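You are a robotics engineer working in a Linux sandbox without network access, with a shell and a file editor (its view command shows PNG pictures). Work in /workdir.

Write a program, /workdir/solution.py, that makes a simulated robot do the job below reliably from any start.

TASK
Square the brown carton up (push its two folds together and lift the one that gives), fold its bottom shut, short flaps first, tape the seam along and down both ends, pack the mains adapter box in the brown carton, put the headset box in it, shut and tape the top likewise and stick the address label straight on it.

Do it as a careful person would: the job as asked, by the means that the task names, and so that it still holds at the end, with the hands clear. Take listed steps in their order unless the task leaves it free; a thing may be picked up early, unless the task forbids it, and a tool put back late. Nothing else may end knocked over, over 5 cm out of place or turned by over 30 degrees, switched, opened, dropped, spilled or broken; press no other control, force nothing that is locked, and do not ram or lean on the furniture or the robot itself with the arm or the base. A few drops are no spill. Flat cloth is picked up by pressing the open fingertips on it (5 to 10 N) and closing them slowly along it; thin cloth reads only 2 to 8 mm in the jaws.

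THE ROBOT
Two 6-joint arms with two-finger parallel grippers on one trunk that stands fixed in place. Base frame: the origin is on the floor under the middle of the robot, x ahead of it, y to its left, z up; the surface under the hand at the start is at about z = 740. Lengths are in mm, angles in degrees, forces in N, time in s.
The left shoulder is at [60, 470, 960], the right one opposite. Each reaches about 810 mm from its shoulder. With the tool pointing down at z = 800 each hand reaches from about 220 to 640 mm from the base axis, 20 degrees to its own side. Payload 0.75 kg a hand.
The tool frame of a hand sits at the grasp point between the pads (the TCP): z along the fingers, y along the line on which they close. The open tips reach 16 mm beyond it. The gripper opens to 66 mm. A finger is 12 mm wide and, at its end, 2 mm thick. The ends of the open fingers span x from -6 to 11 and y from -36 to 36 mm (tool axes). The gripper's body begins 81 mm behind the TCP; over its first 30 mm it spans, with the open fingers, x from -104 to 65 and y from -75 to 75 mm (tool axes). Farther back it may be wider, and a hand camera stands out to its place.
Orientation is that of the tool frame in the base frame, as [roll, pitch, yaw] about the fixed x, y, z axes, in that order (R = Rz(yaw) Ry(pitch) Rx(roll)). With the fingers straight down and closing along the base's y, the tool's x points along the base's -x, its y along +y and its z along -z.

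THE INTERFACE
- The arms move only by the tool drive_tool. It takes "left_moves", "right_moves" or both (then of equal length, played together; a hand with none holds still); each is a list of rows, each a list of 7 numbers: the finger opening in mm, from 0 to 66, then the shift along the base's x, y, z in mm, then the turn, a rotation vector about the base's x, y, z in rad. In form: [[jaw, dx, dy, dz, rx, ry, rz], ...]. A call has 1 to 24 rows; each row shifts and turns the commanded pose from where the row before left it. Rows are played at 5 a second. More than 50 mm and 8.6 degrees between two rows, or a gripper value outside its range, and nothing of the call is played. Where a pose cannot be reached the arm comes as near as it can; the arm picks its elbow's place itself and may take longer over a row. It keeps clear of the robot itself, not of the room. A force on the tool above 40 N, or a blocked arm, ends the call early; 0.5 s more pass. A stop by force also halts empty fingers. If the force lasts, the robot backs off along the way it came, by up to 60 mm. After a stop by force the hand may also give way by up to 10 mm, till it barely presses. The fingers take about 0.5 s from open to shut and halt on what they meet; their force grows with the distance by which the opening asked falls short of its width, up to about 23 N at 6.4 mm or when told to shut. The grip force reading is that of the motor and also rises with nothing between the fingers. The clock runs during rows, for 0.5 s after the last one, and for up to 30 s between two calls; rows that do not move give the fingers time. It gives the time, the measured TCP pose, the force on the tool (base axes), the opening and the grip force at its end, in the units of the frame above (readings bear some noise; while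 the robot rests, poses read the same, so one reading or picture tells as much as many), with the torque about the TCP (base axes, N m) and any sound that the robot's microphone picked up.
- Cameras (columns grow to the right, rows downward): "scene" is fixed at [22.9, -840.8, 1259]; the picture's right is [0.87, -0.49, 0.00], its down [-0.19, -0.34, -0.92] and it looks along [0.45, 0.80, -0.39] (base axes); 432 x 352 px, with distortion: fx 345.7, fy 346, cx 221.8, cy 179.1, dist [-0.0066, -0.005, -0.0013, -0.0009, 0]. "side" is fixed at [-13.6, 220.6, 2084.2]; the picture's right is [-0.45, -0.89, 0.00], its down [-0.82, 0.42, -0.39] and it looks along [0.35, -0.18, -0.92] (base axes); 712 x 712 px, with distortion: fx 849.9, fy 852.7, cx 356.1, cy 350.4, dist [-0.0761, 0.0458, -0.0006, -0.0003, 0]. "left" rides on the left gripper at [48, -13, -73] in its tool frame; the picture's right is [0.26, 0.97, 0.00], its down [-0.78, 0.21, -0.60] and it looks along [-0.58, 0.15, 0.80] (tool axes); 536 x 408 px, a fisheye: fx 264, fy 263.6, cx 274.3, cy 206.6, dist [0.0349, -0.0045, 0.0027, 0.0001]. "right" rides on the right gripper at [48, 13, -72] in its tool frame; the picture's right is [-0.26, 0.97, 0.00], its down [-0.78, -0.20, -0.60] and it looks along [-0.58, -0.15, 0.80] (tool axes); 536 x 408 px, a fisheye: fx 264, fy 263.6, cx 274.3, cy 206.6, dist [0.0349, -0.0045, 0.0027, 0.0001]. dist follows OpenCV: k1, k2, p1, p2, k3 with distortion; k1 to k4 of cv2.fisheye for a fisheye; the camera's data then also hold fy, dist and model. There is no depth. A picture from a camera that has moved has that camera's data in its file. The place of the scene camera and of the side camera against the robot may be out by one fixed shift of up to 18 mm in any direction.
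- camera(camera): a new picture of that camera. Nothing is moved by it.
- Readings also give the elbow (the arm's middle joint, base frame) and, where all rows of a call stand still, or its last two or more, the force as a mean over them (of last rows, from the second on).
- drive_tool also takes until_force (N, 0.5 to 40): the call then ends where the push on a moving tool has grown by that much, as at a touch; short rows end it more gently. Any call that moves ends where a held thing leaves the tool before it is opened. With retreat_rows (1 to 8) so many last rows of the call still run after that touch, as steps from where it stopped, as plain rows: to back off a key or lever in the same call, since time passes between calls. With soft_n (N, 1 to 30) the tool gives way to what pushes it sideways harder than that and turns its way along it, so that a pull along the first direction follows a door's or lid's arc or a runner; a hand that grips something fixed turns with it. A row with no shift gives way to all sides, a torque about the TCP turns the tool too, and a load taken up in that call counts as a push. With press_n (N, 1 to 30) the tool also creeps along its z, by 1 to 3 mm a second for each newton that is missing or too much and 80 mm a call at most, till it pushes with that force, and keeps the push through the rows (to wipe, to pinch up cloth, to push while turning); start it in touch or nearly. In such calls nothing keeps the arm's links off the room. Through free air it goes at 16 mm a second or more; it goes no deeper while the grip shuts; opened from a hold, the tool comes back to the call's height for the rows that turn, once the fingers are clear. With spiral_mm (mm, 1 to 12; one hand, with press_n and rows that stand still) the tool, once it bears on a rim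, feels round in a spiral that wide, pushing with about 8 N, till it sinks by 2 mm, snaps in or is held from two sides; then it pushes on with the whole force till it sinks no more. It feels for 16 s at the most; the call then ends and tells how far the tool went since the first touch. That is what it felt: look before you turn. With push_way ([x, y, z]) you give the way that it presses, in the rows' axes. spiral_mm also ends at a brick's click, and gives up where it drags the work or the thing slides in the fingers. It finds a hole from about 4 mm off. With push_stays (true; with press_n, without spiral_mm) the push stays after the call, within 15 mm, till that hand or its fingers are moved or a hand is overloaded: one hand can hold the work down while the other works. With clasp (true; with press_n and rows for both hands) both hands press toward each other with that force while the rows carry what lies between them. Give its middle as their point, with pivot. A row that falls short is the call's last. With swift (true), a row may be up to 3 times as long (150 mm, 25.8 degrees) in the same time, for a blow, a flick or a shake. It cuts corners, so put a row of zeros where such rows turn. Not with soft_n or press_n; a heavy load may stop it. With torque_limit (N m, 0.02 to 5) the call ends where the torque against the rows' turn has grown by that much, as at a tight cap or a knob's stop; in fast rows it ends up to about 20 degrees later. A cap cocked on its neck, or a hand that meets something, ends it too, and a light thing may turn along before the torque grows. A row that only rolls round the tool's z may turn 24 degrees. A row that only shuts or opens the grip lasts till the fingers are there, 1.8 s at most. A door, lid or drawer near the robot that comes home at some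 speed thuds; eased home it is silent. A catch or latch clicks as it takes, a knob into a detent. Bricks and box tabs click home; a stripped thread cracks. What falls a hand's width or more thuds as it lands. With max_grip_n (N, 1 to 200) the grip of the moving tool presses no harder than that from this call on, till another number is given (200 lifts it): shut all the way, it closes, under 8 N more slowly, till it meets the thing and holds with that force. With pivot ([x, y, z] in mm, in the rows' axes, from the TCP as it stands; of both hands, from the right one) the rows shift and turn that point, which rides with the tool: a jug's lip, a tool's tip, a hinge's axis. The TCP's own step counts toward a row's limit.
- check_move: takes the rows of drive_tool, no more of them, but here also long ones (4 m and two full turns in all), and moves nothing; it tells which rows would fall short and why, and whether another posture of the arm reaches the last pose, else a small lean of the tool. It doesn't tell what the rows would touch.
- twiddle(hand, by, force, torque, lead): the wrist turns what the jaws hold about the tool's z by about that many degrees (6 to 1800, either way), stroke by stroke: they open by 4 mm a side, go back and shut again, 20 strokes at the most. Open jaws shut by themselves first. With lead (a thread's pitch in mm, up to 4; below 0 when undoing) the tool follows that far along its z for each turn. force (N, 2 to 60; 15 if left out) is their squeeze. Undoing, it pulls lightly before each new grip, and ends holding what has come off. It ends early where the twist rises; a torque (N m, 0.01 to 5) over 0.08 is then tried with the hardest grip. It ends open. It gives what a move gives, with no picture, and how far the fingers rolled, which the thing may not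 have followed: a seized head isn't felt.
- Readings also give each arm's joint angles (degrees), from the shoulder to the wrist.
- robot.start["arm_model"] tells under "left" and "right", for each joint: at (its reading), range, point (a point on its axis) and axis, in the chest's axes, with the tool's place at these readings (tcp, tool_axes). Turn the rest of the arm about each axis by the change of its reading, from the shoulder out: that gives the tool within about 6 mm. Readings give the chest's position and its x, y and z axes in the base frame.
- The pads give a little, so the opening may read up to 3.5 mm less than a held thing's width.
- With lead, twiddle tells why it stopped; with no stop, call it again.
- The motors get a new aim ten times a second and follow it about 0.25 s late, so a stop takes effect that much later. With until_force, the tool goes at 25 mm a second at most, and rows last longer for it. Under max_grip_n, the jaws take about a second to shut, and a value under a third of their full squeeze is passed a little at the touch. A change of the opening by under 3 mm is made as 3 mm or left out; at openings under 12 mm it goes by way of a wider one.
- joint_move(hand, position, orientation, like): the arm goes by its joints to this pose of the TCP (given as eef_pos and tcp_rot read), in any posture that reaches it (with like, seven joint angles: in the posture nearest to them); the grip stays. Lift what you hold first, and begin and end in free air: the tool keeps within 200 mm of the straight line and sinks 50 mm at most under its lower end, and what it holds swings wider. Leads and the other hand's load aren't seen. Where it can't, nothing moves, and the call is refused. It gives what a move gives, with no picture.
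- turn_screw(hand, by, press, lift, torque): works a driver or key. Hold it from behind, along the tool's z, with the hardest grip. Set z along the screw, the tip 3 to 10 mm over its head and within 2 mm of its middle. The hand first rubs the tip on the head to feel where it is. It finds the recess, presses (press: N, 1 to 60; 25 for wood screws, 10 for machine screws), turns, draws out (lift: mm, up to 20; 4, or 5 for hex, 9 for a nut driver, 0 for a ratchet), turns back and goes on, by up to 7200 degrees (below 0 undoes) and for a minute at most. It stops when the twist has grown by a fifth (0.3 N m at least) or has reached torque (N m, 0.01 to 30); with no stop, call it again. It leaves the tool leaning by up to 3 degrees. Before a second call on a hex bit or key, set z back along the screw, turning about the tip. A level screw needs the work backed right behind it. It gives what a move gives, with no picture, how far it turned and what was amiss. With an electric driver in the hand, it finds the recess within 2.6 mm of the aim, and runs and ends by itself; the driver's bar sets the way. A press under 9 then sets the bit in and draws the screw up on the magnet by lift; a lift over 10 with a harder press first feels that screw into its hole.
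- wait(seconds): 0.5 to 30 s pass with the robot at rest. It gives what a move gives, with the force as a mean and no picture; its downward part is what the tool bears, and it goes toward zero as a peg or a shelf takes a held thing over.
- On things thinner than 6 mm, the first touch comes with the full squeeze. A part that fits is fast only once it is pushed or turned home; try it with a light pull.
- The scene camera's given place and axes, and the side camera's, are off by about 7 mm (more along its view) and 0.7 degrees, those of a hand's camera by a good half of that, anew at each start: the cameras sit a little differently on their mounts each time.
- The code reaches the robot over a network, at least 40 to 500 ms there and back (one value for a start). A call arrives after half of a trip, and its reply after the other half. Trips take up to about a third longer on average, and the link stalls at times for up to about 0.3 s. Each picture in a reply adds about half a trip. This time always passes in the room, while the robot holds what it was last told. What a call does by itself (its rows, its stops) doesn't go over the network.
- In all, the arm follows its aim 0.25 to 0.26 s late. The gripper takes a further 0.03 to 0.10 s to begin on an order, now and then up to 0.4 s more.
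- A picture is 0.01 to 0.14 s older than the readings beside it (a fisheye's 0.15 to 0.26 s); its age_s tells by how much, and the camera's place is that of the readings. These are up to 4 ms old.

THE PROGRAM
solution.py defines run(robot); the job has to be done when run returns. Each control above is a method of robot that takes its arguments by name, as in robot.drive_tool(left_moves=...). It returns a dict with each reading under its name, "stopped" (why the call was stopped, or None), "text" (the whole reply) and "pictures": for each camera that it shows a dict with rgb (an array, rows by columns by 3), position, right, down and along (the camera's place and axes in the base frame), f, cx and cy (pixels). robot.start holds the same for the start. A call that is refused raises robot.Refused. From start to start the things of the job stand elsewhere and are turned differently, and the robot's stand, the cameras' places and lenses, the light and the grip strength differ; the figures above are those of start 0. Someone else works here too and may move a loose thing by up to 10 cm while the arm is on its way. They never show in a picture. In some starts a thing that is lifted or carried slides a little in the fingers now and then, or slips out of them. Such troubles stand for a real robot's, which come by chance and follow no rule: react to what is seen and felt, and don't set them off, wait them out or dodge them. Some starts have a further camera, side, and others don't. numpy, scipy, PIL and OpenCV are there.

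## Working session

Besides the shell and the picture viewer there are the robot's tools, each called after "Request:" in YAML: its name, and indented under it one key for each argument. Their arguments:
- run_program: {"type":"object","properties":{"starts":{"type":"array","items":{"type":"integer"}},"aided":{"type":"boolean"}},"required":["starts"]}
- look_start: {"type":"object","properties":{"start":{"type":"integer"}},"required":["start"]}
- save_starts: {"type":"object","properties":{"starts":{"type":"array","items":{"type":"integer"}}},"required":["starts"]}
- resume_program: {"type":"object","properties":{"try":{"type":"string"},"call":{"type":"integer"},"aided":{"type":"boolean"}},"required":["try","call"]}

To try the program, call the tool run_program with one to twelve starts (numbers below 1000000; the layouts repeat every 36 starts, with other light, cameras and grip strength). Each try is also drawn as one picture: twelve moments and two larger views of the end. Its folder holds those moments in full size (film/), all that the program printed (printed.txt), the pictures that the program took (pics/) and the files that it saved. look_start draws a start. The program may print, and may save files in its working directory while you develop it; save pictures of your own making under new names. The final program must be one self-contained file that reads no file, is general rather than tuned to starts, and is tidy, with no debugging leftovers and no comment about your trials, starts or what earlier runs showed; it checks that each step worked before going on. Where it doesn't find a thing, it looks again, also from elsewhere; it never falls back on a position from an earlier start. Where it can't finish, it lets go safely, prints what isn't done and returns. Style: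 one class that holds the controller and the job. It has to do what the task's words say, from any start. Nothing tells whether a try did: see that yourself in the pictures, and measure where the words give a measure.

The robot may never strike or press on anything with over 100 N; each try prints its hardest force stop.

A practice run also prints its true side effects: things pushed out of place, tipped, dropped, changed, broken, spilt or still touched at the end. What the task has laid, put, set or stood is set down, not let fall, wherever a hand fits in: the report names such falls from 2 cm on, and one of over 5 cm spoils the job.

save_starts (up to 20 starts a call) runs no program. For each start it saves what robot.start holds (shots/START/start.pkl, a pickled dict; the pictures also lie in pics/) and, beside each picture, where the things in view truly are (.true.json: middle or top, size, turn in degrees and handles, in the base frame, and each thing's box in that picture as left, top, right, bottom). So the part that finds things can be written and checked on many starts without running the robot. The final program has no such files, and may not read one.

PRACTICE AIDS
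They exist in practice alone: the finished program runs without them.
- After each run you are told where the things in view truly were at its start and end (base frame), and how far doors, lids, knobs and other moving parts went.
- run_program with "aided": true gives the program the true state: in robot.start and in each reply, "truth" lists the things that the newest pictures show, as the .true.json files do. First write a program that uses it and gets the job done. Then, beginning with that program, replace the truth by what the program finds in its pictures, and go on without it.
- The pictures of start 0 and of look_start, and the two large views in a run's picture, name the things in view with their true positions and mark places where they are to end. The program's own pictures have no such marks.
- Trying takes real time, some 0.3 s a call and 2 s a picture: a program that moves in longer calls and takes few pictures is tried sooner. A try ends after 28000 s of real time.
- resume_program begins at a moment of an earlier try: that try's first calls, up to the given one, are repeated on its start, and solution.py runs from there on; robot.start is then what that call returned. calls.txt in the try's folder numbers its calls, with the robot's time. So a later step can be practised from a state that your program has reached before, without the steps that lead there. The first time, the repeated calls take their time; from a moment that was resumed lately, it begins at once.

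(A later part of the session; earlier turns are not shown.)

```bash
cd /workdir; sed -n 1,420p src/main.py
```

```text
"""Erect, pack, tape and label the brown carton with two arms and the cameras on their hands.

Lengths are in mm, angles in degrees and forces in N, in the base frame unless said otherwise.
A place is (x, y, yaw). The carton's own frame has a along its seam (from the left hand's end to
the right hand's), b across it (away from the robot) and z up from the hinges of its upper flaps.
"""
import itertools
import math

import cv2
import numpy as np
from scipy.spatial.transform import Rotation


def vec(*values):
    return np.array(values, float)


def sin(angle):
    return math.sin(math.radians(angle))


def cos(angle):
    return math.cos(math.radians(angle))


def cross(a, b):
    return vec(a[1] * b[2] - a[2] * b[1], a[2] * b[0] - a[0] * b[2], a[0] * b[1] - a[1] * b[0])


def norm(v):
    return math.sqrt(v @ v)


def unit(v):
    return v / (norm(v) + 1e-12)


def heading(yaw):
    return vec(cos(yaw), sin(yaw), 0)


def lean(toward, tilt):
    """The direction that leans by tilt from straight down toward a level direction."""
    return toward * sin(tilt) - Z * cos(tilt)


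def rot(axis, angle):
    x, y, z = unit(axis)
    skew = np.array([[0, -z, y], [z, 0, -x], [-y, x, 0]])
    return EYE + sin(angle) * skew + (1 - cos(angle)) * skew @ skew


def rotvec(matrix):
    return Rotation.from_matrix(matrix).as_rotvec()


def frame(z, x):
    """The axes whose z is given and whose x lies as near as it can to the given one."""
    z = unit(z)
    x = unit(x - z * (x @ z))
    return np.array([x, cross(z, x), z]).T


def wrap(angle, period=360):
    return (angle + period / 2) % period - period / 2


def grid(*axes):
    return np.array(list(itertools.product(*axes)), float)


def disc(x, y, radius, *levels):
    return np.array([(x + radius * cos(a), y + radius * sin(a), z) for z in levels for a in range(0, 360, 12)])


def placed(points, place, z):
    return points @ rot(Z, place[2]).T + vec(place[0], place[1], z)


EYE = np.eye(3)
X, Y, Z = EYE
HANDS = ("left", "right")
SIDE = {"left": -1, "right": 1}

# The arms: geometry, joint ranges and how far the soft joints give (degrees per N m).
SHOULDER = {"left": vec(60, 470, 960), "right": vec(60, -470, 960)}
UPPER_ARM, FOREARM, TOOL, REACH = 305.94, 300, 199.7, 599
LOWEST, HIGHEST = vec(-175, -104, 2, -175, -105, -175), vec(175, 70, 178, 175, 126, 175)
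COMPLIANCE = vec(0.6, 0.4, 0.35, 0.7, 0.7, 2.5)

# The hand, in its tool frame.
TIP = vec(5, 0, 16)
FINGER = np.array([(x, y, z) for xs, y, z in (((-1, 11), 2, 16), ((-8, 14), 7, 0), ((-16, 18), 13, -20),
                                              ((-32, -5, 22), 24, -52)) for x in xs], float)
FINGER_END = np.vstack([grid((-1, 8.7), (33, 34.1), (16,)), grid((-7.6, 16.8), (33, 46.9), (-20,))])
BODY = np.vstack([grid((-36, 22), range(-75, 76, 30), (-81, -111)), grid((-104, -70), (-22, 22), (-88, -125)),
                  grid((65,), (-26, 0, 26), (-70, -98)), grid((-28, 28), (-28, 28), (-150, -215))])

# Pictures are redrawn as by a pinhole camera; WOBBLE is how far a camera may be from where it is reckoned.
PICTURE, FOCAL, CENTRE = (720, 520), 240, vec(360, 260)
WOBBLE = vec(2.5, 2.5, 2.5, 0.35, 0.35, 0.35)

# The things. The carton's upper hinges are at SLEEVE while it stands on open flaps, else at UPRIGHT.
TABLE, SLEEVE, UPRIGHT = 740, 916, 842
ADAPTER, HEADSET, LABEL, GUN = "mains adapter box", "headset box", "address label", "tape gun"
BOXES = {ADAPTER: ("teal", vec(100, 54, 36)), HEADSET: ("pink", vec(85, 52, 32))}
LABEL_Z, GUN_Z, GUN_WEIGHT = 815, 769, 4.3
ROLLER, NOSE = vec(141, -51, 0), vec(153, -14, -29)
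GUN_PARTS = [grid((-152, -25), (-26, -7), (-15, 15)), disc(35, 10, 35, 24.5)]
GUN_BODY = np.vstack([disc(35, 10, 53, -27, 27)[::3], grid((100, 153), (-63, -20), (-29, 29))])
# Room that each thing takes: middle, half sizes, corner radius and height, in its own frame.
SOLIDS = {ADAPTER: [(0, 0, 50, 27, 0, 36)], HEADSET: [(0, 0, 42.5, 26, 0, 32)],
          LABEL: [(26, 0, 59, 60, 0, 75), (0, 0, 57, 38, 0, 77)],
          GUN: [(-88, -16, 66, 11, 0, 46), (35, 10, 0, 0, 53, 60), (110, -35, 43, 28, 0, 58)]}


class Packer:
    """The controller and the job."""

    def __init__(self, robot):
        self.robot = robot
        self.reading = robot.start
        self.heard = ""
        self.offset = {hand: np.zeros(6) for hand in HANDS}
        self.aim, self.sent, self.push, self.drift, self.lens, self.mount, self.tint = ({} for _ in range(7))
        self.jaw = dict.fromkeys(HANDS, 66.0)
        for hand in HANDS:
            self.resync(hand)
            self.set_up_camera(hand)
        self.trial = None
        self.things, self.plan = {}, {}
        self.edge, self.free, self.backdrop = None, None, None
        self.top, self.carton, self.along, self.across = None, None, X, Y
        self.grip = None

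    # ---------------------------------------------------------------- kinematics

    @staticmethod
    def links(hand, q):
        """The tool's position and axes, and each joint's axis and a point on it."""
        side, shoulder = SIDE[hand], SHOULDER[hand]
        base = rot(Z, side * q[0])
        elbow = shoulder + base @ rot(Y, q[1]) @ vec(60, 0, 300)
        fore = base @ rot(Y, q[1] + q[2])
        wrist = elbow + FOREARM * fore[:, 2]
        rolled = fore @ rot(Z, side * q[3])
        axes = rolled @ rot(Y, q[4]) @ rot(Z, side * q[5])
        joints = np.array([side * Z, base[:, 1], base[:, 1], side * fore[:, 2], rolled[:, 1], side * axes[:, 2]])
        return wrist + TOOL * axes[:, 2], axes, joints, np.array([shoulder, shoulder, elbow, wrist, wrist, wrist])

    def tool(self, hand, q=None):
        """The tool's position and axes at these joint angles, or where it is aimed."""
        return self.links(hand, self.aim[hand] if q is None else q)[:2]

    def joints(self, hand):
        return np.delete(vec(*self.reading[hand + "_joint angles"]), 2) + self.offset[hand]

    def fingertip(self, hand):
        position, axes = self.tool(hand, self.joints(hand))
        return position + axes @ TIP

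    def gap(self, hand):
        return self.reading[hand + "_finger_gap"]

    def margin(self, hand, q):
        read = q - self.offset[hand]
        return min((read - LOWEST).min(), (HIGHEST - read).min())

    def solve(self, hand, position, axes, like=None):
        """Joint angles for a pose, and by how much the tool had to lean for the arm to reach it."""
        side, outward = SIDE[hand], position - SHOULDER[hand]
        for slack in range(26):
            leant = rot(cross(axes[:, 2], outward), slack) @ axes if slack else axes
            wrist = outward - TOOL * leant[:, 2]
            far = norm(wrist)
            if not 100 < far < REACH:
                continue
            turn, rise = np.degrees([math.atan2(wrist[1], wrist[0]), math.acos(wrist[2] / far)])
            upper = math.degrees(math.acos((UPPER_ARM ** 2 + far ** 2 - FOREARM ** 2) / (2 * UPPER_ARM * far)))
            lower = math.degrees(math.acos((FOREARM ** 2 + far ** 2 - UPPER_ARM ** 2) / (2 * FOREARM * far)))
            m = (rot(Z, turn) @ rot(Y, rise + lower)).T @ leant
            postures = [np.r_[side * turn, rise - upper - 11.31, upper + lower + 11.31, np.degrees(
                [side * math.atan2(s * m[1, 2], s * m[0, 2]), s * math.acos(max(-1, min(1, m[2, 2]))),
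                 side * math.atan2(s * m[2, 1], -s * m[2, 0])])] for s in ((1,) if like is None else (1, -1))]
            q = postures[0] if like is None else min(postures, key=lambda p: np.abs(p - like).sum())
            if self.margin(hand, q) > 1:
                return q, slack
        raise RuntimeError(f"the {hand} arm cannot reach {position.round()}")

    def command(self, hand, q, push):
        """The pose to command so that the soft joints come to q against weight, friction and a push."""
        position, axes, joints, points = self.links(hand, q)

        def torques(point, force):
            return (np.cross(point - points, force) * joints).sum(1) / 1000

        weight = sum(torques(point, -10 * mass * Z) * (np.arange(6) <= last) for mass, point, last in
                     ((1.0, points[2], 1), (0.6, points[3], 2), (0.9, points[3] + 80 * axes[:, 2], 5)))
        bend = COMPLIANCE * (torques(position, push[:3]) + joints @ push[3:])
        friction = vec(0.32, 0.2, 0.28, 0.15, 0.15, 0.33) + abs(weight) * vec(0, 0.058, 0.055, 0, 0, 0)
        sag = -weight * vec(0, 0.13, 0.12, 0.6, 0.6, 0)
        if hand == "right" and self.grip is not None:
            load = COMPLIANCE * torques(position + axes @ vec(52, 0, 45), GUN_WEIGHT * Z)
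            sag, friction = sag + load, friction + 0.15 * abs(load)
        change = q - self.aim[hand] + 0.3 * (bend - COMPLIANCE * (
            torques(position, self.push[hand][:3]) + joints @ self.push[hand][3:]))
        self.drift[hand] = np.clip(self.drift[hand] + change / 0.1, -1, 1)
        self.aim[hand], self.push[hand] = q, push
        return self.tool(hand, q - self.offset[hand] + bend + sag + friction * self.drift[hand])

    # ---------------------------------------------------------------- moving

    @staticmethod
    def pose(point, axes, jaw, force=np.zeros(3), part=TIP):
        """A waypoint that brings a part of the tool to a point and pushes there with a force."""
        arm = axes @ part
        return point - arm, axes, jaw, np.r_[force, cross(arm, force) / 1000]

    def shifted(self, hand, shift, jaw=None):
        position, axes = self.tool(hand)
        return position + shift, axes, self.jaw[hand] if jaw is None else jaw, np.zeros(6)

    def note(self, reply):
        self.reading = reply
        self.heard += reply.get("heard") or ""

    def resync(self, hand):
        self.aim[hand], self.push[hand], self.drift[hand] = self.joints(hand), np.zeros(6), np.zeros(6)
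        self.sent[hand] = self.tool(hand, self.aim[hand] - self.offset[hand])

    def anchor(self, hand, waypoint):
        """Go to a pose in free air by an absolute move, from which later rows are counted."""
        q = self.solve(hand, *waypoint[:2])[0]
        position, axes = self.sent[hand] = self.command(hand, q, np.zeros(6))
        self.note(self.robot.joint_move(
            hand=hand, position=position.tolist(), like=np.insert(q - self.offset[hand], 2, 0).tolist(),
            orientation=Rotation.from_matrix(axes).as_euler("xyz", degrees=True).tolist()))

    def play(self, paths, **options):
        """Drive the hands through lists of (joint angles, jaw, push)."""
        for first in range(0, max(map(len, paths.values())), 24):
            rows = {hand + "_moves": [self.row(hand, *point) for point in path[first:first + 24]]
                    for hand, path in paths.items()}
            self.note(self.robot.drive_tool(**rows, **options))
            trouble = self.reading["stopped"] or next((key for key in self.reading if "out of reach" in key), None)
            if trouble:
                for hand in HANDS:
                    self.resync(hand)
                raise RuntimeError(f"a move was cut short ({trouble})")

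    def row(self, hand, q, jaw, push):
        position, axes = self.command(hand, q, push)
        was_position, was_axes = self.sent[hand]
        shift, turn = position - was_position, rotvec(axes @ was_axes.T)
        shift, turn = unit(shift) * min(norm(shift), 49.5), unit(turn) * min(norm(turn), 0.149)
        self.sent[hand] = was_position + shift, Rotation.from_rotvec(turn).as_matrix() @ was_axes
        self.jaw[hand] = jaw
        return [float(jaw), *shift.tolist(), *turn.tolist()]

    def move(self, left=None, right=None, step=30, turn=6, **options):
        """Move one hand or both along straight lines through waypoints, by about step mm a row."""
        routes = {hand: route if isinstance(route, list) else [route]
                  for hand, route in zip(HANDS, (left, right)) if route is not None}
        if self.trial is not None:
            for hand, route in routes.items():
                for waypoint in route:
                    self.imagine(hand, waypoint, self.aim[hand])
            return
        last = {hand: (*self.tool(hand), self.jaw[hand], self.push[hand]) for hand in routes}
        paths = {hand: [(self.aim[hand],)] for hand in routes}
        for goals in zip(*routes.values()):
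            legs = {hand: (last[hand], goal, rotvec(goal[1] @ last[hand][1].T)) for hand, goal in zip(routes, goals)}
            count = math.ceil(max(max(norm(b[0] - a[0]) / step, math.degrees(norm(spin)) / turn,
                                      norm(b[3][:3] - a[3][:3]) / 2.5, 1) for a, b, spin in legs.values()) - 1e-6)
            for hand, (a, b, spin) in legs.items():
                for t in np.arange(1, count + 1) / count:
                    axes = rot(spin, t * math.degrees(norm(spin))) @ a[1]
                    q = self.solve(hand, a[0] + t * (b[0] - a[0]), axes, paths[hand][-1][0])[0]
                    self.expect(np.abs(q - paths[hand][-1][0]).max() < 60, f"the {hand} wrist would whirl round")
                    paths[hand].append((q, b[2], a[3] + t * (b[3] - a[3])))
                last[hand] = b
        self.play({hand: path[1:] for hand, path in paths.items()}, **options)

    def both(self, waypoint, stages, **options):
        """Move both hands through waypoint(hand, *stage) for each stage."""
        self.move(*([waypoint(hand, *stage) for stage in stages] for hand in HANDS), **options)

    def swing(self, left=None, right=None):
        """Go by the joints through free air, arching over what stands in the way."""
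        goals = {hand: goal for hand, goal in zip(HANDS, (left, right)) if goal is not None}
        if self.trial is not None:
            for hand, goal in goals.items():
                self.imagine(hand, goal, None)
            return
        curves = {hand: self.arch(hand, self.solve(hand, *goal[:2])[0]) for hand, goal in goals.items()}
        count = 1
        for hand, curve in curves.items():
            qs = np.array([curve(t) for t in np.linspace(0, 1, 13)])
            poses = [self.tool(hand, q) for q in qs]
            count = max(count, 12 * np.abs(np.diff(qs, axis=0)).max() / 9, *(
                12 * max(norm(b[0] - a[0]) / 34, norm(rotvec(b[1] @ a[1].T)) / 0.12) for a, b in zip(poses, poses[1:])))
        times = np.arange(1, math.ceil(count) + 1) / math.ceil(count)
        self.play({hand: [(curve(t), goals[hand][2], np.zeros(6)) for t in times] for hand, curve in curves.items()})

    def arch(self, hand, goal):
        start = self.aim[hand]

        def curve(height):
            return lambda t: start + t * (goal - start) - vec(0, height * sin(180 * t), 0, 0, 0, 0)

        def cost(height):
            points = np.vstack([self.hand_points(hand, curve(height)(t), 66) for t in np.linspace(0.1, 0.9, 9)])
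            return 0.3 * height + sum(max(0, 30 - room) for room in self.clearances(points, True).values())

        return curve(min(range(0, 25, 4), key=cost))

    def settle(self):
        self.note(self.robot.wait(seconds=0.5))

    def rest_pose(self, hand):
        return self.pose(vec(300, -300 * SIDE[hand], 1040), frame(-Z, -heading(45 * SIDE[hand])), 66)

    @staticmethod
    def expect(condition, trouble):
        if not condition:
            raise RuntimeError(trouble)

    # ---------------------------------------------------------------- planning

    def hand_points(self, hand, q, jaw):
        position, axes = self.tool(hand, q)
        finger = FINGER + Y * jaw / 2
        points = [BODY, finger, finger * vec(1, -1, 1)]
        if hand == "right" and self.grip is not None:
            points.append((GUN_BODY - self.grip[0]) @ self.grip[1])
        return position + np.vstack(points) @ axes.T

    def clearances(self, points, with_carton=False):
        """How far a cloud of points keeps from each thing, the robot's stand and the leaflet."""
        solids = {name: (place, SOLIDS[name]) for name, place in self.things.items()}
        solids["stand"] = vec(0, 0, 0), [(0, 0, 182, 700, 0, 88), (60, 470, 0, 0, 130, 260), (60, -470, 0, 0, 130, 260)]
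        if with_carton and self.carton is not None:
            corners = (np.vstack([part for _, part in self.carton_shape(self.carton)]) - self.at(0, 0, 0))
            halves = np.abs(corners @ self.along).max(), np.abs(corners @ self.across).max()
            solids["carton"] = self.carton, [(0, 0, *halves, 0, corners[:, 2].max() + self.at(0, 0, 0)[2] - TABLE)]
        room = {}
        for name, (place, parts) in solids.items():
            local = (points - vec(place[0], place[1], TABLE)) @ rot(Z, place[2])
            room[name] = math.inf
            for u, v, half_u, half_v, radius, height in parts:
                out = np.abs(local[:, :2] - (u, v)) - (half_u, half_v)
                aside = np.hypot(*np.maximum(out, 0).T) + np.minimum(out.max(1), 0) - radius
                above = local[:, 2] - height
                apart = np.hypot(np.maximum(aside, 0), np.maximum(above, 0)) + np.minimum(np.maximum(aside, above), 0)
                room[name] = min(room[name], apart.min())
        if self.backdrop is not None:
            foot = np.interp(points[:, 1], *self.backdrop)
            room["leaflet"] = np.maximum(foot + 0.33 * (points[:, 2] - TABLE) - points[:, 0], points[:, 2] - 1010).min()
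        return room

    def imagine(self, hand, waypoint, like):
        q, slack = self.solve(hand, *waypoint[:2], like)
        self.aim[hand] = q
        strain = slack + max(0, 6 - self.margin(hand, q)) + 0.7 * max(0, 11 - abs(q[4]))
        self.expect(strain < self.trial["limit"], "too awkward")
        self.trial["strain"] = max(self.trial["strain"], strain)
        self.trial["points"].append(self.hand_points(hand, q, waypoint[2]))

    def rehearse(self, motion, limit=math.inf, ignore=(), with_carton=False):
        """Go through a motion in thought: how awkward and cramped it is, and the room that it takes."""
        kept = dict(self.aim), self.top, self.carton, self.grip
        self.trial = trial = {"strain": 0, "limit": limit, "points": []}
        try:
            motion()
            points = np.vstack(trial["points"])
            cost = trial["strain"]
            for name, room in self.clearances(points, with_carton).items():
                if name in ignore:
                    cost += 2 * (name in BOXES and room < 12)
                else:
                    cost += max(0, (3 if name == "stand" else 15) - room)
            return cost, points
        except RuntimeError:
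            return math.inf, None
        finally:
            self.trial, (self.aim, top, carton, self.grip) = None, kept
            self.assume(carton, top)

    def choose(self, options, motion, dislike=lambda option: 0, **rehearsal):
        """The option with which a motion goes best, and the room that the motion then takes."""
        best = math.inf, None, None
        for option in sorted(options, key=dislike):
            if dislike(option) >= best[0]:
                break
            cost, points = self.rehearse(lambda: motion(option), best[0] - dislike(option), **rehearsal)
            if cost + dislike(option) < best[0]:
                best = cost + dislike(option), option, points
        self.expect(best[0] < math.inf, "there is no way within the arms' reach")
        return best[1:]

    def assume(self, carton, top):
        """Take the carton to be at (x, y, yaw, skew and its near, right, far and left flaps' angles)."""
        self.top = top
        self.carton = None if carton is None else np.r_[carton, np.zeros(8 - len(carton))]
        if carton is not None:
            self.along, self.across = heading(carton[2]), heading(carton[2] + 90)
        if self.trial is not None:
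            blend = np.linspace(0, 1, 9)[:, None, None]
            for _, part in self.carton_shape(self.carton):
                self.trial["points"].append((part[:4] * blend + part[4:] * (1 - blend)).reshape(-1, 3))

    def at(self, a, b, z):
        return vec(*self.carton[:2], (self.top or TABLE) + z) + a * self.along + b * self.across

    # ---------------------------------------------------------------- seeing

    def set_up_camera(self, hand):
        picture = self.robot.start["pictures"][hand]
        axes = Rotation.from_euler("xyz", self.robot.start[hand + "_tcp_rot"], degrees=True).as_matrix()
```

```bash
cd /workdir; sed -n 420,860p src/main.py
```

```text
        axes = Rotation.from_euler("xyz", self.robot.start[hand + "_tcp_rot"], degrees=True).as_matrix()
        self.mount[hand] = (axes.T @ (vec(*picture["position"]) - self.robot.start[hand + "_eef_pos"]),
                            axes.T @ np.array([picture["right"], picture["down"], picture["along"]]).T)
        lens = np.array([[picture["f"], 0, picture["cx"]], [0, picture["fy"], picture["cy"]], [0, 0, 1]])
        pinhole = np.array([[FOCAL, 0, CENTRE[0]], [0, FOCAL, CENTRE[1]], [0, 0, 1]])
        self.lens[hand] = cv2.fisheye.initUndistortRectifyMap(lens, vec(*picture["dist"]), EYE, pinhole, PICTURE,
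                                                              cv2.CV_16SC2)

    def viewpoint(self, hand, target, yaw, tilt, distance, roll=0):
        """A pose from which the hand's camera sees a target clear of the fingers."""
        camera = target - distance * lean(heading(yaw), tilt)
        outward = (camera - SHOULDER[hand]) * vec(1, 1, 0)
        camera -= unit(outward) * max(0, norm(outward) - math.sqrt(560 ** 2 - (camera[2] - 830) ** 2))
        axes = frame(target - camera, -heading(yaw)) @ rot(Z, roll) @ rot(Y, 15)
        return self.pose(camera, axes, 66, part=self.mount[hand][0])

    def snap(self, *hands):
        """New views: hue (log red and blue over green) and log brightness, each against the table's."""
        self.settle()
        views = []
        for hand in hands:
            rgb = self.robot.camera(camera=hand)["pictures"][hand]["rgb"]
            views.append(self.develop(hand, rgb, self.joints(hand) - self.offset[hand]))
        return views

    def develop(self, hand, rgb, read):
        flat = cv2.remap(np.ascontiguousarray(rgb), *self.lens[hand], cv2.INTER_LINEAR)
        red, green, blue = cv2.split(np.log(cv2.GaussianBlur(flat.astype(np.float32), (0, 0), 0.8) + 4))
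        hue = np.stack([red - green, blue - green, np.maximum(np.maximum(red, green), blue)])
        if hand not in self.tint:
            greens = hue[:, (hue[0] < -0.05) & (hue[1] < -0.05) & (hue[2] > 4)]
            self.expect(greens.shape[1] > 3000, "the table is not in view")
            tint = np.median(greens, 1)
            for _ in range(4):
                tint = np.median(greens[:, np.hypot(greens[0] - tint[0], greens[1] - tint[1]) < 0.08], 1)
            self.tint[hand] = tint.astype(np.float32)[:, None, None]
        return {"hand": hand, "read": read, "hue": hue - self.tint[hand]}

    @staticmethod
    def colour(view, name):
        """A map that is 1 where a view has a colour, -1 where it has not and 0 on the dark robot."""
        if name not in view:
            r, b, light = view["hue"]
            leads = {"table": lambda: (0.1 - r, r + 0.3, 0.13 - b, b + 0.2),
                     "card": lambda: (r - b - 0.31, 0.12 - b, r - 0.12),
                     "orange": lambda: (r - b - 0.76, r - 0.2, -0.2 - b),
                     "blue": lambda: (b - r - 0.3, b - 0.2),
                     "teal": lambda: ((-r - 0.35) / 2, 0.38 - b),
                     "pink": lambda: ((r - 0.55) / 2, b - 0.25),
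                     "dark": lambda: (-0.3 * (light + 0.7),),
                     "white": lambda: (light / 2 + 0.02, r - 0.07, 0.35 - r, b + 0.03, 0.35 - b)}[name]()
            level = np.clip(10 * np.minimum.reduce(leads), -1, 1)
            if name in ("teal", "pink", "white"):
                level = cv2.morphologyEx(level, cv2.MORPH_CLOSE, cv2.getStructuringElement(cv2.MORPH_ELLIPSE, (9, 9)))
            if name not in ("white", "dark"):
                level[(light < -1.9) | ((light < -0.5) & (abs(r - 0.19) < 0.13) & (abs(b - 0.15) < 0.17))] = 0
            view[name] = level
        return view[name]

    def eye(self, view, error=np.zeros(12)):
        """A view's camera position and axes, given further errors of the joints and of the mount."""
        hand = view["hand"]
        position, axes = self.tool(hand, view["read"] + self.offset[hand] + error[:6])
        place, turn = self.remounted(hand, error[6:])
        return position + axes @ place, axes @ turn

    def remounted(self, hand, error):
        """A camera's place and axes on its hand, shifted and turned about the fingertips."""
        place, turn = self.mount[hand]
        twist = rot(error[3:], norm(error[3:]))
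        return TIP + twist @ (place - TIP) + error[:3], twist @ turn

    @staticmethod
    def project(points, eye, wobble=np.zeros(6)):
        seen = (points - eye[0]) @ eye[1] @ rot(wobble[3:], norm(wobble[3:])) + wobble[:3]
        return np.clip(CENTRE + FOCAL * seen[:, :2] / np.maximum(seen[:, 2:], 5), -4000, 4000)

    @staticmethod
    def outlines(parts, pixels):
        """For each colour of a shape: its silhouette, and the corners round each of its parts."""
        result, first = {}, 0
        for colour, part in parts:
            hull = first + cv2.convexHull(pixels[first:first + len(part)].astype(np.float32), returnPoints=False)[:, 0]
            if colour not in result:
                result[colour] = np.zeros(PICTURE[::-1], np.uint8), []
            cv2.fillConvexPoly(result[colour][0], np.round(8 * pixels[hull]).astype(np.int32), 1, shift=3)
            result[colour][1].append(hull)
            first += len(part)
        return result

    def coverage(self, views, parts):
        """Pixels of a shape's silhouette that have its colour, less those that have not."""
        points, total = np.vstack([part for _, part in parts]), 0
        for view in views:
            for colour, (mask, _) in self.outlines(parts, self.project(points, self.eye(view))).items():
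                total += cv2.mean(self.colour(view, colour), mask)[0] * cv2.countNonZero(mask)
        return total

    def edges(self, view, parts, pixels, reach):
        """Samples along a silhouette: two corners, the blend, the normal, and the way to the seen edge."""
        samples = []
        for colour, (mask, hulls) in self.outlines(parts, pixels).items():
            a, b = np.concatenate(hulls), np.concatenate([np.roll(hull, -1) for hull in hulls])
            length = np.hypot(*(pixels[b] - pixels[a]).T)
            count = np.minimum(length / 7 + 0.7, 80).astype(int)
            k = np.repeat(np.arange(len(a)), count)
            t = ((np.arange(len(k)) - (np.cumsum(count) - count)[k] + 0.5) / count[k])[:, None]
            a, b = a[k], b[k]
            point = pixels[a] * (1 - t) + pixels[b] * t
            normal = (pixels[b] - pixels[a])[:, ::-1] * (1, -1) / length[k, None]
            keep = np.flatnonzero((np.abs(point - CENTRE) < CENTRE - 6).all(1))
            for way in (2, 5):
                beyond = np.round(point[keep] + way * normal[keep]).astype(int)
                keep = keep[mask[beyond[:, 1], beyond[:, 0]] == 0]
            if not len(keep):
                continue
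            steps = np.arange(-reach - 3, reach + 4)
            line = (point[keep, None] + steps[:, None] * normal[keep, None]).astype(np.float32)
            level = cv2.remap(self.colour(view, colour), line, None, cv2.INTER_LINEAR)
            inner, outer = level[:, 3:-4], level[:, 4:-3]
            crossing = (inner > 0) & (outer <= 0) & (level[:, :-7] > 0.3) & (level[:, 7:] < -0.3)
            way = np.where(crossing, steps[3:-4] + inner / np.maximum(inner - outer, 1e-6), np.inf)
            way = way[np.arange(len(way)), np.abs(way).argmin(1)]
            known = np.isfinite(way) | (np.abs(level[:, [reach, reach + 6]]) > 0.3).all(1)
            samples.append(np.column_stack([a[keep], b[keep], t[keep], normal[keep], way])[known])
        return np.vstack(samples) if samples else np.zeros((0, 6))

    def fit(self, views, shape, guess, spread, reaches=(24, 14, 8, 5, 4, 4), eye=None, wobble=1):
        """Fit shape(values) to the edges in the views. Gives the values, and how many edge samples
        agree with them and what share that is."""
        size = len(guess)
        spread = np.r_[spread, np.tile(wobble * WOBBLE, len(views))]
        guess, moved = np.r_[guess, np.zeros(6 * len(views))], np.zeros(len(spread))
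        for reach in reaches:
            values = guess + moved * spread
            trials = np.vstack([values + 0.01 * np.diag(spread), values])
            parts = shape(values[:size])
            clouds = [np.vstack([part for _, part in shape(trial[:size])]) for trial in trials[:size]]
            cloud, slopes, ways, looked = np.vstack([part for _, part in parts]), [], [], 0
            for i, view in enumerate(views):
                own = slice(size + 6 * i, size + 6 * i + 6)
                camera = eye(view, values) if eye else self.eye(view)
                pixels = self.project(cloud, camera, values[own])
                samples = self.edges(view, parts, pixels, reach)
                looked += len(samples)
                samples = samples[np.isfinite(samples[:, 5])]
                a, b, t = samples[:, 0].astype(int), samples[:, 1].astype(int), samples[:, 2:3]
                slope = np.zeros((len(samples), len(values)))
                for j in (*range(size), *range(own.start, own.stop)):
                    shift = self.project(clouds[j] if j < size else cloud, eye(view, trials[j]) if eye else camera,
                                         trials[j, own]) - pixels
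                    slope[:, j] = 100 * ((shift[a] * (1 - t) + shift[b] * t) * samples[:, 3:5]).sum(1)
                slopes.append(slope)
                ways.append(samples[:, 5])
            slope, way, step = np.vstack(slopes), np.concatenate(ways), np.zeros(len(values))
            for scale in (reach, reach / 2, reach / 3, reach / 4):
                weighted = slope.T / (1 + ((way - slope @ step) / scale) ** 2) / max(2, reach / 2) ** 2
                step = np.linalg.solve(weighted @ slope + np.eye(len(values)), weighted @ way - moved)
            moved += step
        agree = int((np.abs(way - slope @ step) < 2).sum())
        return (guess + moved * spread)[:size], agree, agree / max(looked, 1)

    def locate(self, views, shape, guesses, spread, tries=3):
        """The best fit that starts from one of the most promising guesses."""
        guesses = sorted(guesses, key=lambda guess: -self.coverage(views, shape(guess)))[:tries]
        fits = [self.fit(views, shape, guess, spread) for guess in guesses]
        return max(fits, key=lambda fit: fit[1] * fit[2] ** 2, default=(None, 0, 0))

    def blobs(self, views, colour, z, least, most):
        """The middles of patches of a colour that, at height z, have an area within bounds."""
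        found = []
        for view in views:
            count, _, stats, middles = cv2.connectedComponentsWithStats((self.colour(view, colour) > 0).astype(np.uint8))
            position, axes = self.eye(view)
            for area, middle in zip(stats[1:count, 4], middles[1:]):
                ray = axes @ np.r_[(middle - CENTRE) / FOCAL, 1]
                if area > 60 and ray[2] < -0.4:
                    depth = (z - position[2]) / ray[2]
                    point = (position + depth * ray)[:2]
                    if (least < area * (depth / FOCAL) ** 2 / -ray[2] < most and 170 < point[0] < 800
                            and -800 < point[1] < 520 and all(norm(point - other) > 25 for other in found)):
                        found.append(point)
        return found

    def carton_shape(self, carton):
        """The carton's walls and flaps; with no top height it lies on a long wall."""
        x, y, yaw, skew = carton[:4]
        long, short = 110 * X, 75 * heading(skew)
        corners, unit_block, parts = (-long - short, long - short, long + short, short - long), grid(*[(0, 1)] * 3), []
        for i, fold in enumerate(carton[4:8]):
            a, b, half = corners[i], corners[(i + 1) % 4], 46.5 if i % 2 else 50.5
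            run = unit(b - a)
            out = cross(run, Z)
            wall = np.array([b - a + 2 * run, 3.5 * out, (2 * half + (5 * (i % 2) + 1) * (self.top == UPRIGHT)) * -Z])
            parts.append(a - run + half * Z + unit_block @ wall)
            for up, angle in ((Z, fold), (-Z, 0))[:1 if self.top == UPRIGHT else 2]:
                face = cos(angle) * out + sin(angle) * up
                flap = np.array([b - a - 7 * run, 3.5 * face, 75 * (cos(angle) * up - sin(angle) * out)])
                parts.append(a + 3.5 * run + 1.75 * (out - face) + half * up + unit_block @ flap)
        if self.top == UPRIGHT:
            parts.append(corners[0] - 51 * Z + unit_block @ np.array([2 * long, 2 * short, 3.5 * Z]))
        if self.top is None:
            axes, middle = rot(Z, yaw) @ rot(X, 90), vec(x, y, TABLE + 3.5 + 75 * sin(skew))
        else:
            axes, middle = rot(Z, yaw), vec(x, y, self.top - 50.5)
        return [("card", middle + part @ axes.T) for part in parts]

    @staticmethod
    def thing_shape(name, place, floor=TABLE):
        if name == GUN:
            return [("blue", placed(part, place, GUN_Z)) for part in GUN_PARTS]
        if name == LABEL:
            return [("white", placed(grid((-57, 57), (-38, 38), (0,)), place, LABEL_Z + floor - TABLE))]
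        colour, size = BOXES[name]
        return [(colour, placed(grid((-0.5, 0.5), (-0.5, 0.5), (0, 1)) * size, place, floor))]

    def find(self, name, views, near=None, floor=TABLE):
        """The place of a box, the label or the gun in these views, or None."""
        def shape(place):
            return self.thing_shape(name, place, floor)

        if near is not None:
            place, agree, share = self.fit(views, shape, near, vec(20, 20, 12))
            if agree > 15 and share > 0.75:
                return place
        if name == GUN:
            guesses = [np.r_[middle - (rot(Z, yaw) @ vec(35, 10, 0))[:2], yaw]
                       for middle in self.blobs(views, "blue", GUN_Z + 24, 1500, 6000) for yaw in range(-180, 180, 10)]
        else:
            colour, z = ("white", LABEL_Z + floor - TABLE) if name == LABEL else (BOXES[name][0], floor + 25)
            guesses = [np.r_[middle, yaw] for middle in self.blobs(views, colour, z, 2000, 12000)
                       for yaw in range(-90, 90, 15)]
        if near is not None:
            guesses = [guess for guess in guesses if norm(guess[:2] - near[:2]) < 180]
        place, agree, share = self.locate(views, shape, guesses, vec(20, 20, 12), 6 if name == LABEL else 3)
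        return place if agree > 15 and share > 0.6 else None

    def calibrate(self, views):
        """Find the errors of the joint readings and camera mounts from views of the flat carton."""
        def shape(values):
            return self.carton_shape(np.r_[values[:3], 2, np.zeros(4)])

        def eye(view, values):
            return self.eye(view, values[3:15] if view["hand"] == "left" else values[15:27])

        for hand in HANDS:
            shift, agree, _ = self.fit(
                [view for view in views if view["hand"] == hand],
                lambda _: [("dark", FINGER_END), ("dark", FINGER_END * vec(1, -1, 1))], np.zeros(3), vec(4, 4, 4),
                (30, 24, 14, 8, 5, 4), lambda _, values: self.remounted(hand, np.r_[values[:3], 0, 0, 0]), 0.05)
            self.expect(agree > 100, f"the {hand} camera does not show the fingers")
            self.mount[hand] = self.remounted(hand, np.r_[shift, 0, 0, 0])
        errors = vec(1.2, 0.4, 0.5, 3, 3, 3, 0.4, 0.4, 0.4, 0.4, 0.4, 0.4)
        values, agree, share = self.fit(views, shape, np.r_[self.carton[:3], np.zeros(24)],
                                        np.r_[40, 40, 10, errors, errors], (50, 40, 28, 18, 12, 8, 5, 4, 4), eye)
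        self.expect(agree > 200 and share > 0.7, "the flat carton's outline is not clear")
        for hand, error in zip(HANDS, values[3:].reshape(2, 12)):
            self.mount[hand] = self.remounted(hand, error[6:])
            self.offset[hand], self.aim[hand] = self.offset[hand] + error[:6], self.aim[hand] + error[:6]
        self.assume(np.r_[values[:3], 2], None)

    def find_flat_carton(self, views):
        def shape(place):
            return self.carton_shape(np.r_[place, 2, np.zeros(4)])

        guesses = [np.r_[middle + shift, yaw] for middle in self.blobs(views, "card", TABLE, 20000, 130000)
                   for shift in grid((-40, 0, 40), (-40, 0, 40)) for yaw in range(-170, 0, 20)]
        self.expect(guesses, "the carton is not in view")
        self.assume(np.r_[max(guesses, key=lambda guess: self.coverage(views, shape(guess))), 2], None)

    def map_table(self, views):
        """Find the table's front edge, its bare parts and the foot of what stands at its back."""
        xs, ys = np.arange(100, 900, 10), np.arange(-800, 560, 10)
        cells, votes = grid(xs, ys, (TABLE,)), []
        for view in views:
            eye = self.eye(view)
            pixels = np.where(((cells - eye[0]) @ eye[1][:, 2:] > 20), self.project(cells, eye), -9)
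            votes.append(cv2.remap(self.colour(view, "table"), pixels.reshape(len(xs), -1, 2).astype(np.float32), None,
                                   cv2.INTER_LINEAR))
        votes = np.array(votes)
        bare = cv2.morphologyEx((votes.max(0) > 0.5).astype(np.uint8), cv2.MORPH_OPEN, np.ones((3, 3), np.uint8))
        columns = bare.sum(0) > 8
        self.expect(columns.any(), "the table is not in view")
        self.edge = float(np.percentile(xs[bare.argmax(0)][columns], 30))
        self.free = cells[cv2.distanceTransform(bare, cv2.DIST_L2, 5).ravel() > 5, :2]
        hidden = (bare == 0) & (votes.sum(0) < -0.5) & (xs[:, None] > self.edge + 300) & columns
        corners = np.vstack([part for _, part in self.carton_shape(self.carton)])[:, :2]
        for middle, radius in [(self.carton[:2], 0)] + [(place[:2], 110) for place in self.things.values()]:
            hidden &= (np.hypot(*(cells[:, :2] - middle).T) > radius).reshape(hidden.shape)
        hidden = hidden.astype(np.uint8)
        outline = cv2.convexHull(((corners - (xs[0], ys[0])) / 10)[:, ::-1].round().astype(np.int32))
        cv2.fillConvexPoly(hidden, outline, 0)
        hidden = cv2.morphologyEx(hidden, cv2.MORPH_OPEN, np.ones((5, 7), np.uint8))
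        self.backdrop = ys, np.where(hidden.any(0), xs[hidden.argmax(0)] - 5, 1000)

    def survey(self):
        """Look over the table, calibrate the arms on the flat carton and find the things."""
        views = []
        for hand in HANDS:
            self.anchor(hand, self.viewpoint(hand, vec(420, -190 * SIDE[hand], TABLE), 15 * SIDE[hand], 15, 410))
        views += self.snap(*HANDS)
        self.find_flat_carton(views)
        middle = self.at(0, 0, 0)
        for left, right in (((vec(560, 100, TABLE), -30, 25, 400), (vec(470, -520, TABLE), 0, 15, 400)),
                            ((middle, -80, 42, 420), (vec(640, -330, TABLE), 15, 32, 400)),
                            ((vec(620, -60, TABLE), -35, 42, 430), (middle, 85, 42, 420)),
                            ((middle, -50, 32, 380, 55), (middle, 75, 35, 400, -55)),
                            ((middle, -85, 38, 400, -50), (middle, 40, 25, 360, 50))):
            self.swing(self.viewpoint("left", *left), self.viewpoint("right", *right))
            views += self.snap(*HANDS)
        self.calibrate(views)
        for name in (ADAPTER, HEADSET, LABEL, GUN):
            place = self.find(name, views)
            if place is not None:
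                self.things[name] = place
        self.map_table(views)

    def viewpoints(self, hands, target, distance, tilt, change=0):
        """Poses from which hands see a target from their own side, or from so far round it."""
        poses = {}
        for hand in hands:
            way = target - SHOULDER[hand]
            poses[hand] = self.viewpoint(hand, target, math.degrees(math.atan2(way[1], way[0])) + SIDE[hand] * change,
                                         tilt, distance)
        return poses

    def look_at_carton(self, expected, spread, hands=HANDS):
        """Measure the carton, taking it to be about as expected; look from elsewhere while it is unclear."""
        self.assume(expected, self.top)
        target, views = self.at(0, 0, -20 if self.top else 30), []
        for change in (0, 30, -25):
            self.swing(**self.viewpoints(hands, target, 370, 42, change))
            views += self.snap(*hands)
            if len(views) < 2:
                continue
            carton, agree, share = self.fit(views, self.carton_shape, self.carton, spread, (36, 24, 14, 8, 5, 4, 4))
            if share < 0.7:
                guesses = [self.carton + np.r_[shift, np.zeros(5)] for shift in grid(*[range(-80, 81, 40)] * 2, (-25, 0, 25))]
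                carton, agree, share = self.locate(views, self.carton_shape, guesses, spread)
            if agree > 80 and share > 0.7:
                self.assume(carton, self.top)
                return views
        raise RuntimeError("the carton does not look as it should")

    def look_for(self, name, hand):
        """Find a thing again: from where the hand is, then from above its last place, then all about."""
        last = self.things.get(name)
        spots = [] if last is None else [None, last[:2]]
        for spot in spots + [vec(x, -y * SIDE[hand]) for x, y in ((380, 300), (560, 300), (420, 60), (420, 540))]:
            if spot is not None:
                self.swing(**self.viewpoints([hand], vec(*spot, TABLE), 380, 15))
            place = self.find(name, self.snap(hand), last)
            if place is not None:
                self.things[name] = place
                return last is not None and norm(place[:2] - last[:2]) < 12 and abs(wrap(place[2] - last[2], 180)) < 8
        raise RuntimeError(f"the {name} is not to be seen")

    def close_in(self, name, hand, hover):
        """Bring a hand to hover() until a look from there finds the thing where it was thought to be."""
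        for _ in range(4):
            self.swing(**{hand: hover()})
            if self.look_for(name, hand):
                return
        raise RuntimeError(f"the {name} does not stay in one place")

    # ---------------------------------------------------------------- erecting the carton

    def drag_motion(self, to):
        """Slide the flat carton under the fingertips of the nearer hand."""
        start, end = self.at(0, 0, 10), vec(*to, TABLE + 10)
        hand = HANDS[int(start[1] + end[1] < 0)]
        outward = unit((start - SHOULDER[hand]) * vec(1, 1, 0))
        axes, pull = frame(lean(outward, 15), -outward), 2.5 * unit(end - start)
        self.swing(**{hand: self.pose(start + 90 * Z, axes, 66)})
        self.move(**{hand: [self.pose(start + 15 * Z, axes, 66), self.pose(start, axes, 66, -7 * Z)]}, step=15)
        self.move(**{hand: [self.pose(start, axes, 66, pull - 7 * Z), self.pose(end, axes, 66, pull - 7 * Z),
                            self.pose(end, axes, 66), self.pose(end + 15 * Z, axes, 66)]}, step=12)
        self.move(**{hand: self.shifted(hand, 90 * Z)})
        self.assume(np.r_[to, self.carton[2:]], None)

    def at_fold(self, hand, skew, force, out=0, up=0):
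        """The left fingertips on the table at the left fold; the right fingers' edges over the right fold,
        which rises as the walls open by skew. Only a push that runs between the two layers parts them."""
        toward = -SIDE[hand] * self.along
        if hand == "left":
            point = self.at(-188 - out, 0, up - 0.15 * force)
            return self.pose(point, frame(lean(toward, 35), -self.across), 0, force * toward)
        point = self.at(35 + 151 * cos(skew) + out, 0, up + 12 + 140 * sin(skew))
        return self.pose(point, frame(lean(toward, 5), -toward), 66, force * toward, vec(-4, 0, 8))

    def push_folds(self):
        """Push the folds together and lift the right one till the walls part, then open them wide."""
        def span():
            return norm(self.fingertip("left") - self.fingertip("right"))

        self.swing(*(self.at_fold(hand, 0, 0, 14, 110) for hand in HANDS))
        self.both(self.at_fold, [(0, 0, 14, 14)], step=25)
        self.both(self.at_fold, [(0, 0, 12), (0, 0), (0, 8)], step=6)
        flat, parted = math.inf, self.trial
        for force in range(9, 31, 3):
            self.move(self.at_fold("left", 0, force), self.at_fold("right", 0, force, -5, 65), step=8)
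            flat = span() if force == 9 else flat
            parted = parted or span() < flat - 4.5
            if parted:
                break
        if parted:
            self.both(self.at_fold, [(32, 8), (45, 7), (60, 6), (76, 5), (65, 3), (50, 1)], step=10)
        else:
            self.both(self.at_fold, [(0, 8, -5, 8)], step=10)
        skew = 40 if parted else 0
        self.both(self.at_fold, [(skew, 0, 4), (0.7 * skew, 0, 16, 15)], step=8)
        self.both(self.at_fold, [(0.7 * skew, 0, 30, 130)])

    def stand_motion(self, grasp, to=None):
        """Pinch the raised fold, roll the carton in the air and stand it with its bottom flaps up."""
        slope, inward = grasp
        skew, hold = self.carton[3], frame(vec(cos(inward), -sin(inward), 0), Y)
        hinge, fold = self.at(-110 - 75 * cos(skew), 0, 0), self.at(110 + 71 * cos(skew), 0, 146 * sin(skew) + 3)

        def lying(angle):
            toward = -cos(angle) * self.along - sin(angle) * Z
            return np.array([toward, -self.across, cross(self.across, toward)]).T

        def raised(angle):
            return hinge - 370 * lying(angle)[:, 0]

        def grip(point, axes, jaw, back=0):
            return self.pose(point + axes @ vec(14, 15, 0), axes @ hold, jaw, part=back * Z)

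        self.swing(right=grip(fold + 70 * Z, lying(slope), 66, 70))
        self.move(right=[grip(fold, lying(slope), 66, 50), grip(fold, lying(slope), 66)], step=18)
        self.move(right=[grip(fold + 10 * Z, lying(slope - 2), 30), grip(raised(17) - 8 * self.along, lying(24), 0)]
                  + [grip(raised(20), lying(20), 0)] * 3, step=10)
        self.expect(self.trial or self.gap("right") > 3, "the raised fold is not between the fingers")
        lifted, standing = lying(5), np.array([Y, Z, X]).T
        halfway = Rotation.from_rotvec(rotvec(standing @ lifted.T) / 2).as_matrix() @ lifted
        self.move(right=grip(raised(20) + 80 * Z, lifted, 0), step=20)
        if to is None:
            return
        foot = vec(to[0], to[1] - 185, SLEEVE - 50.5)
        self.move(right=[grip(foot + 110 * Z, halfway, 0), grip(foot + 60 * Z, standing, 0)], step=20)
```

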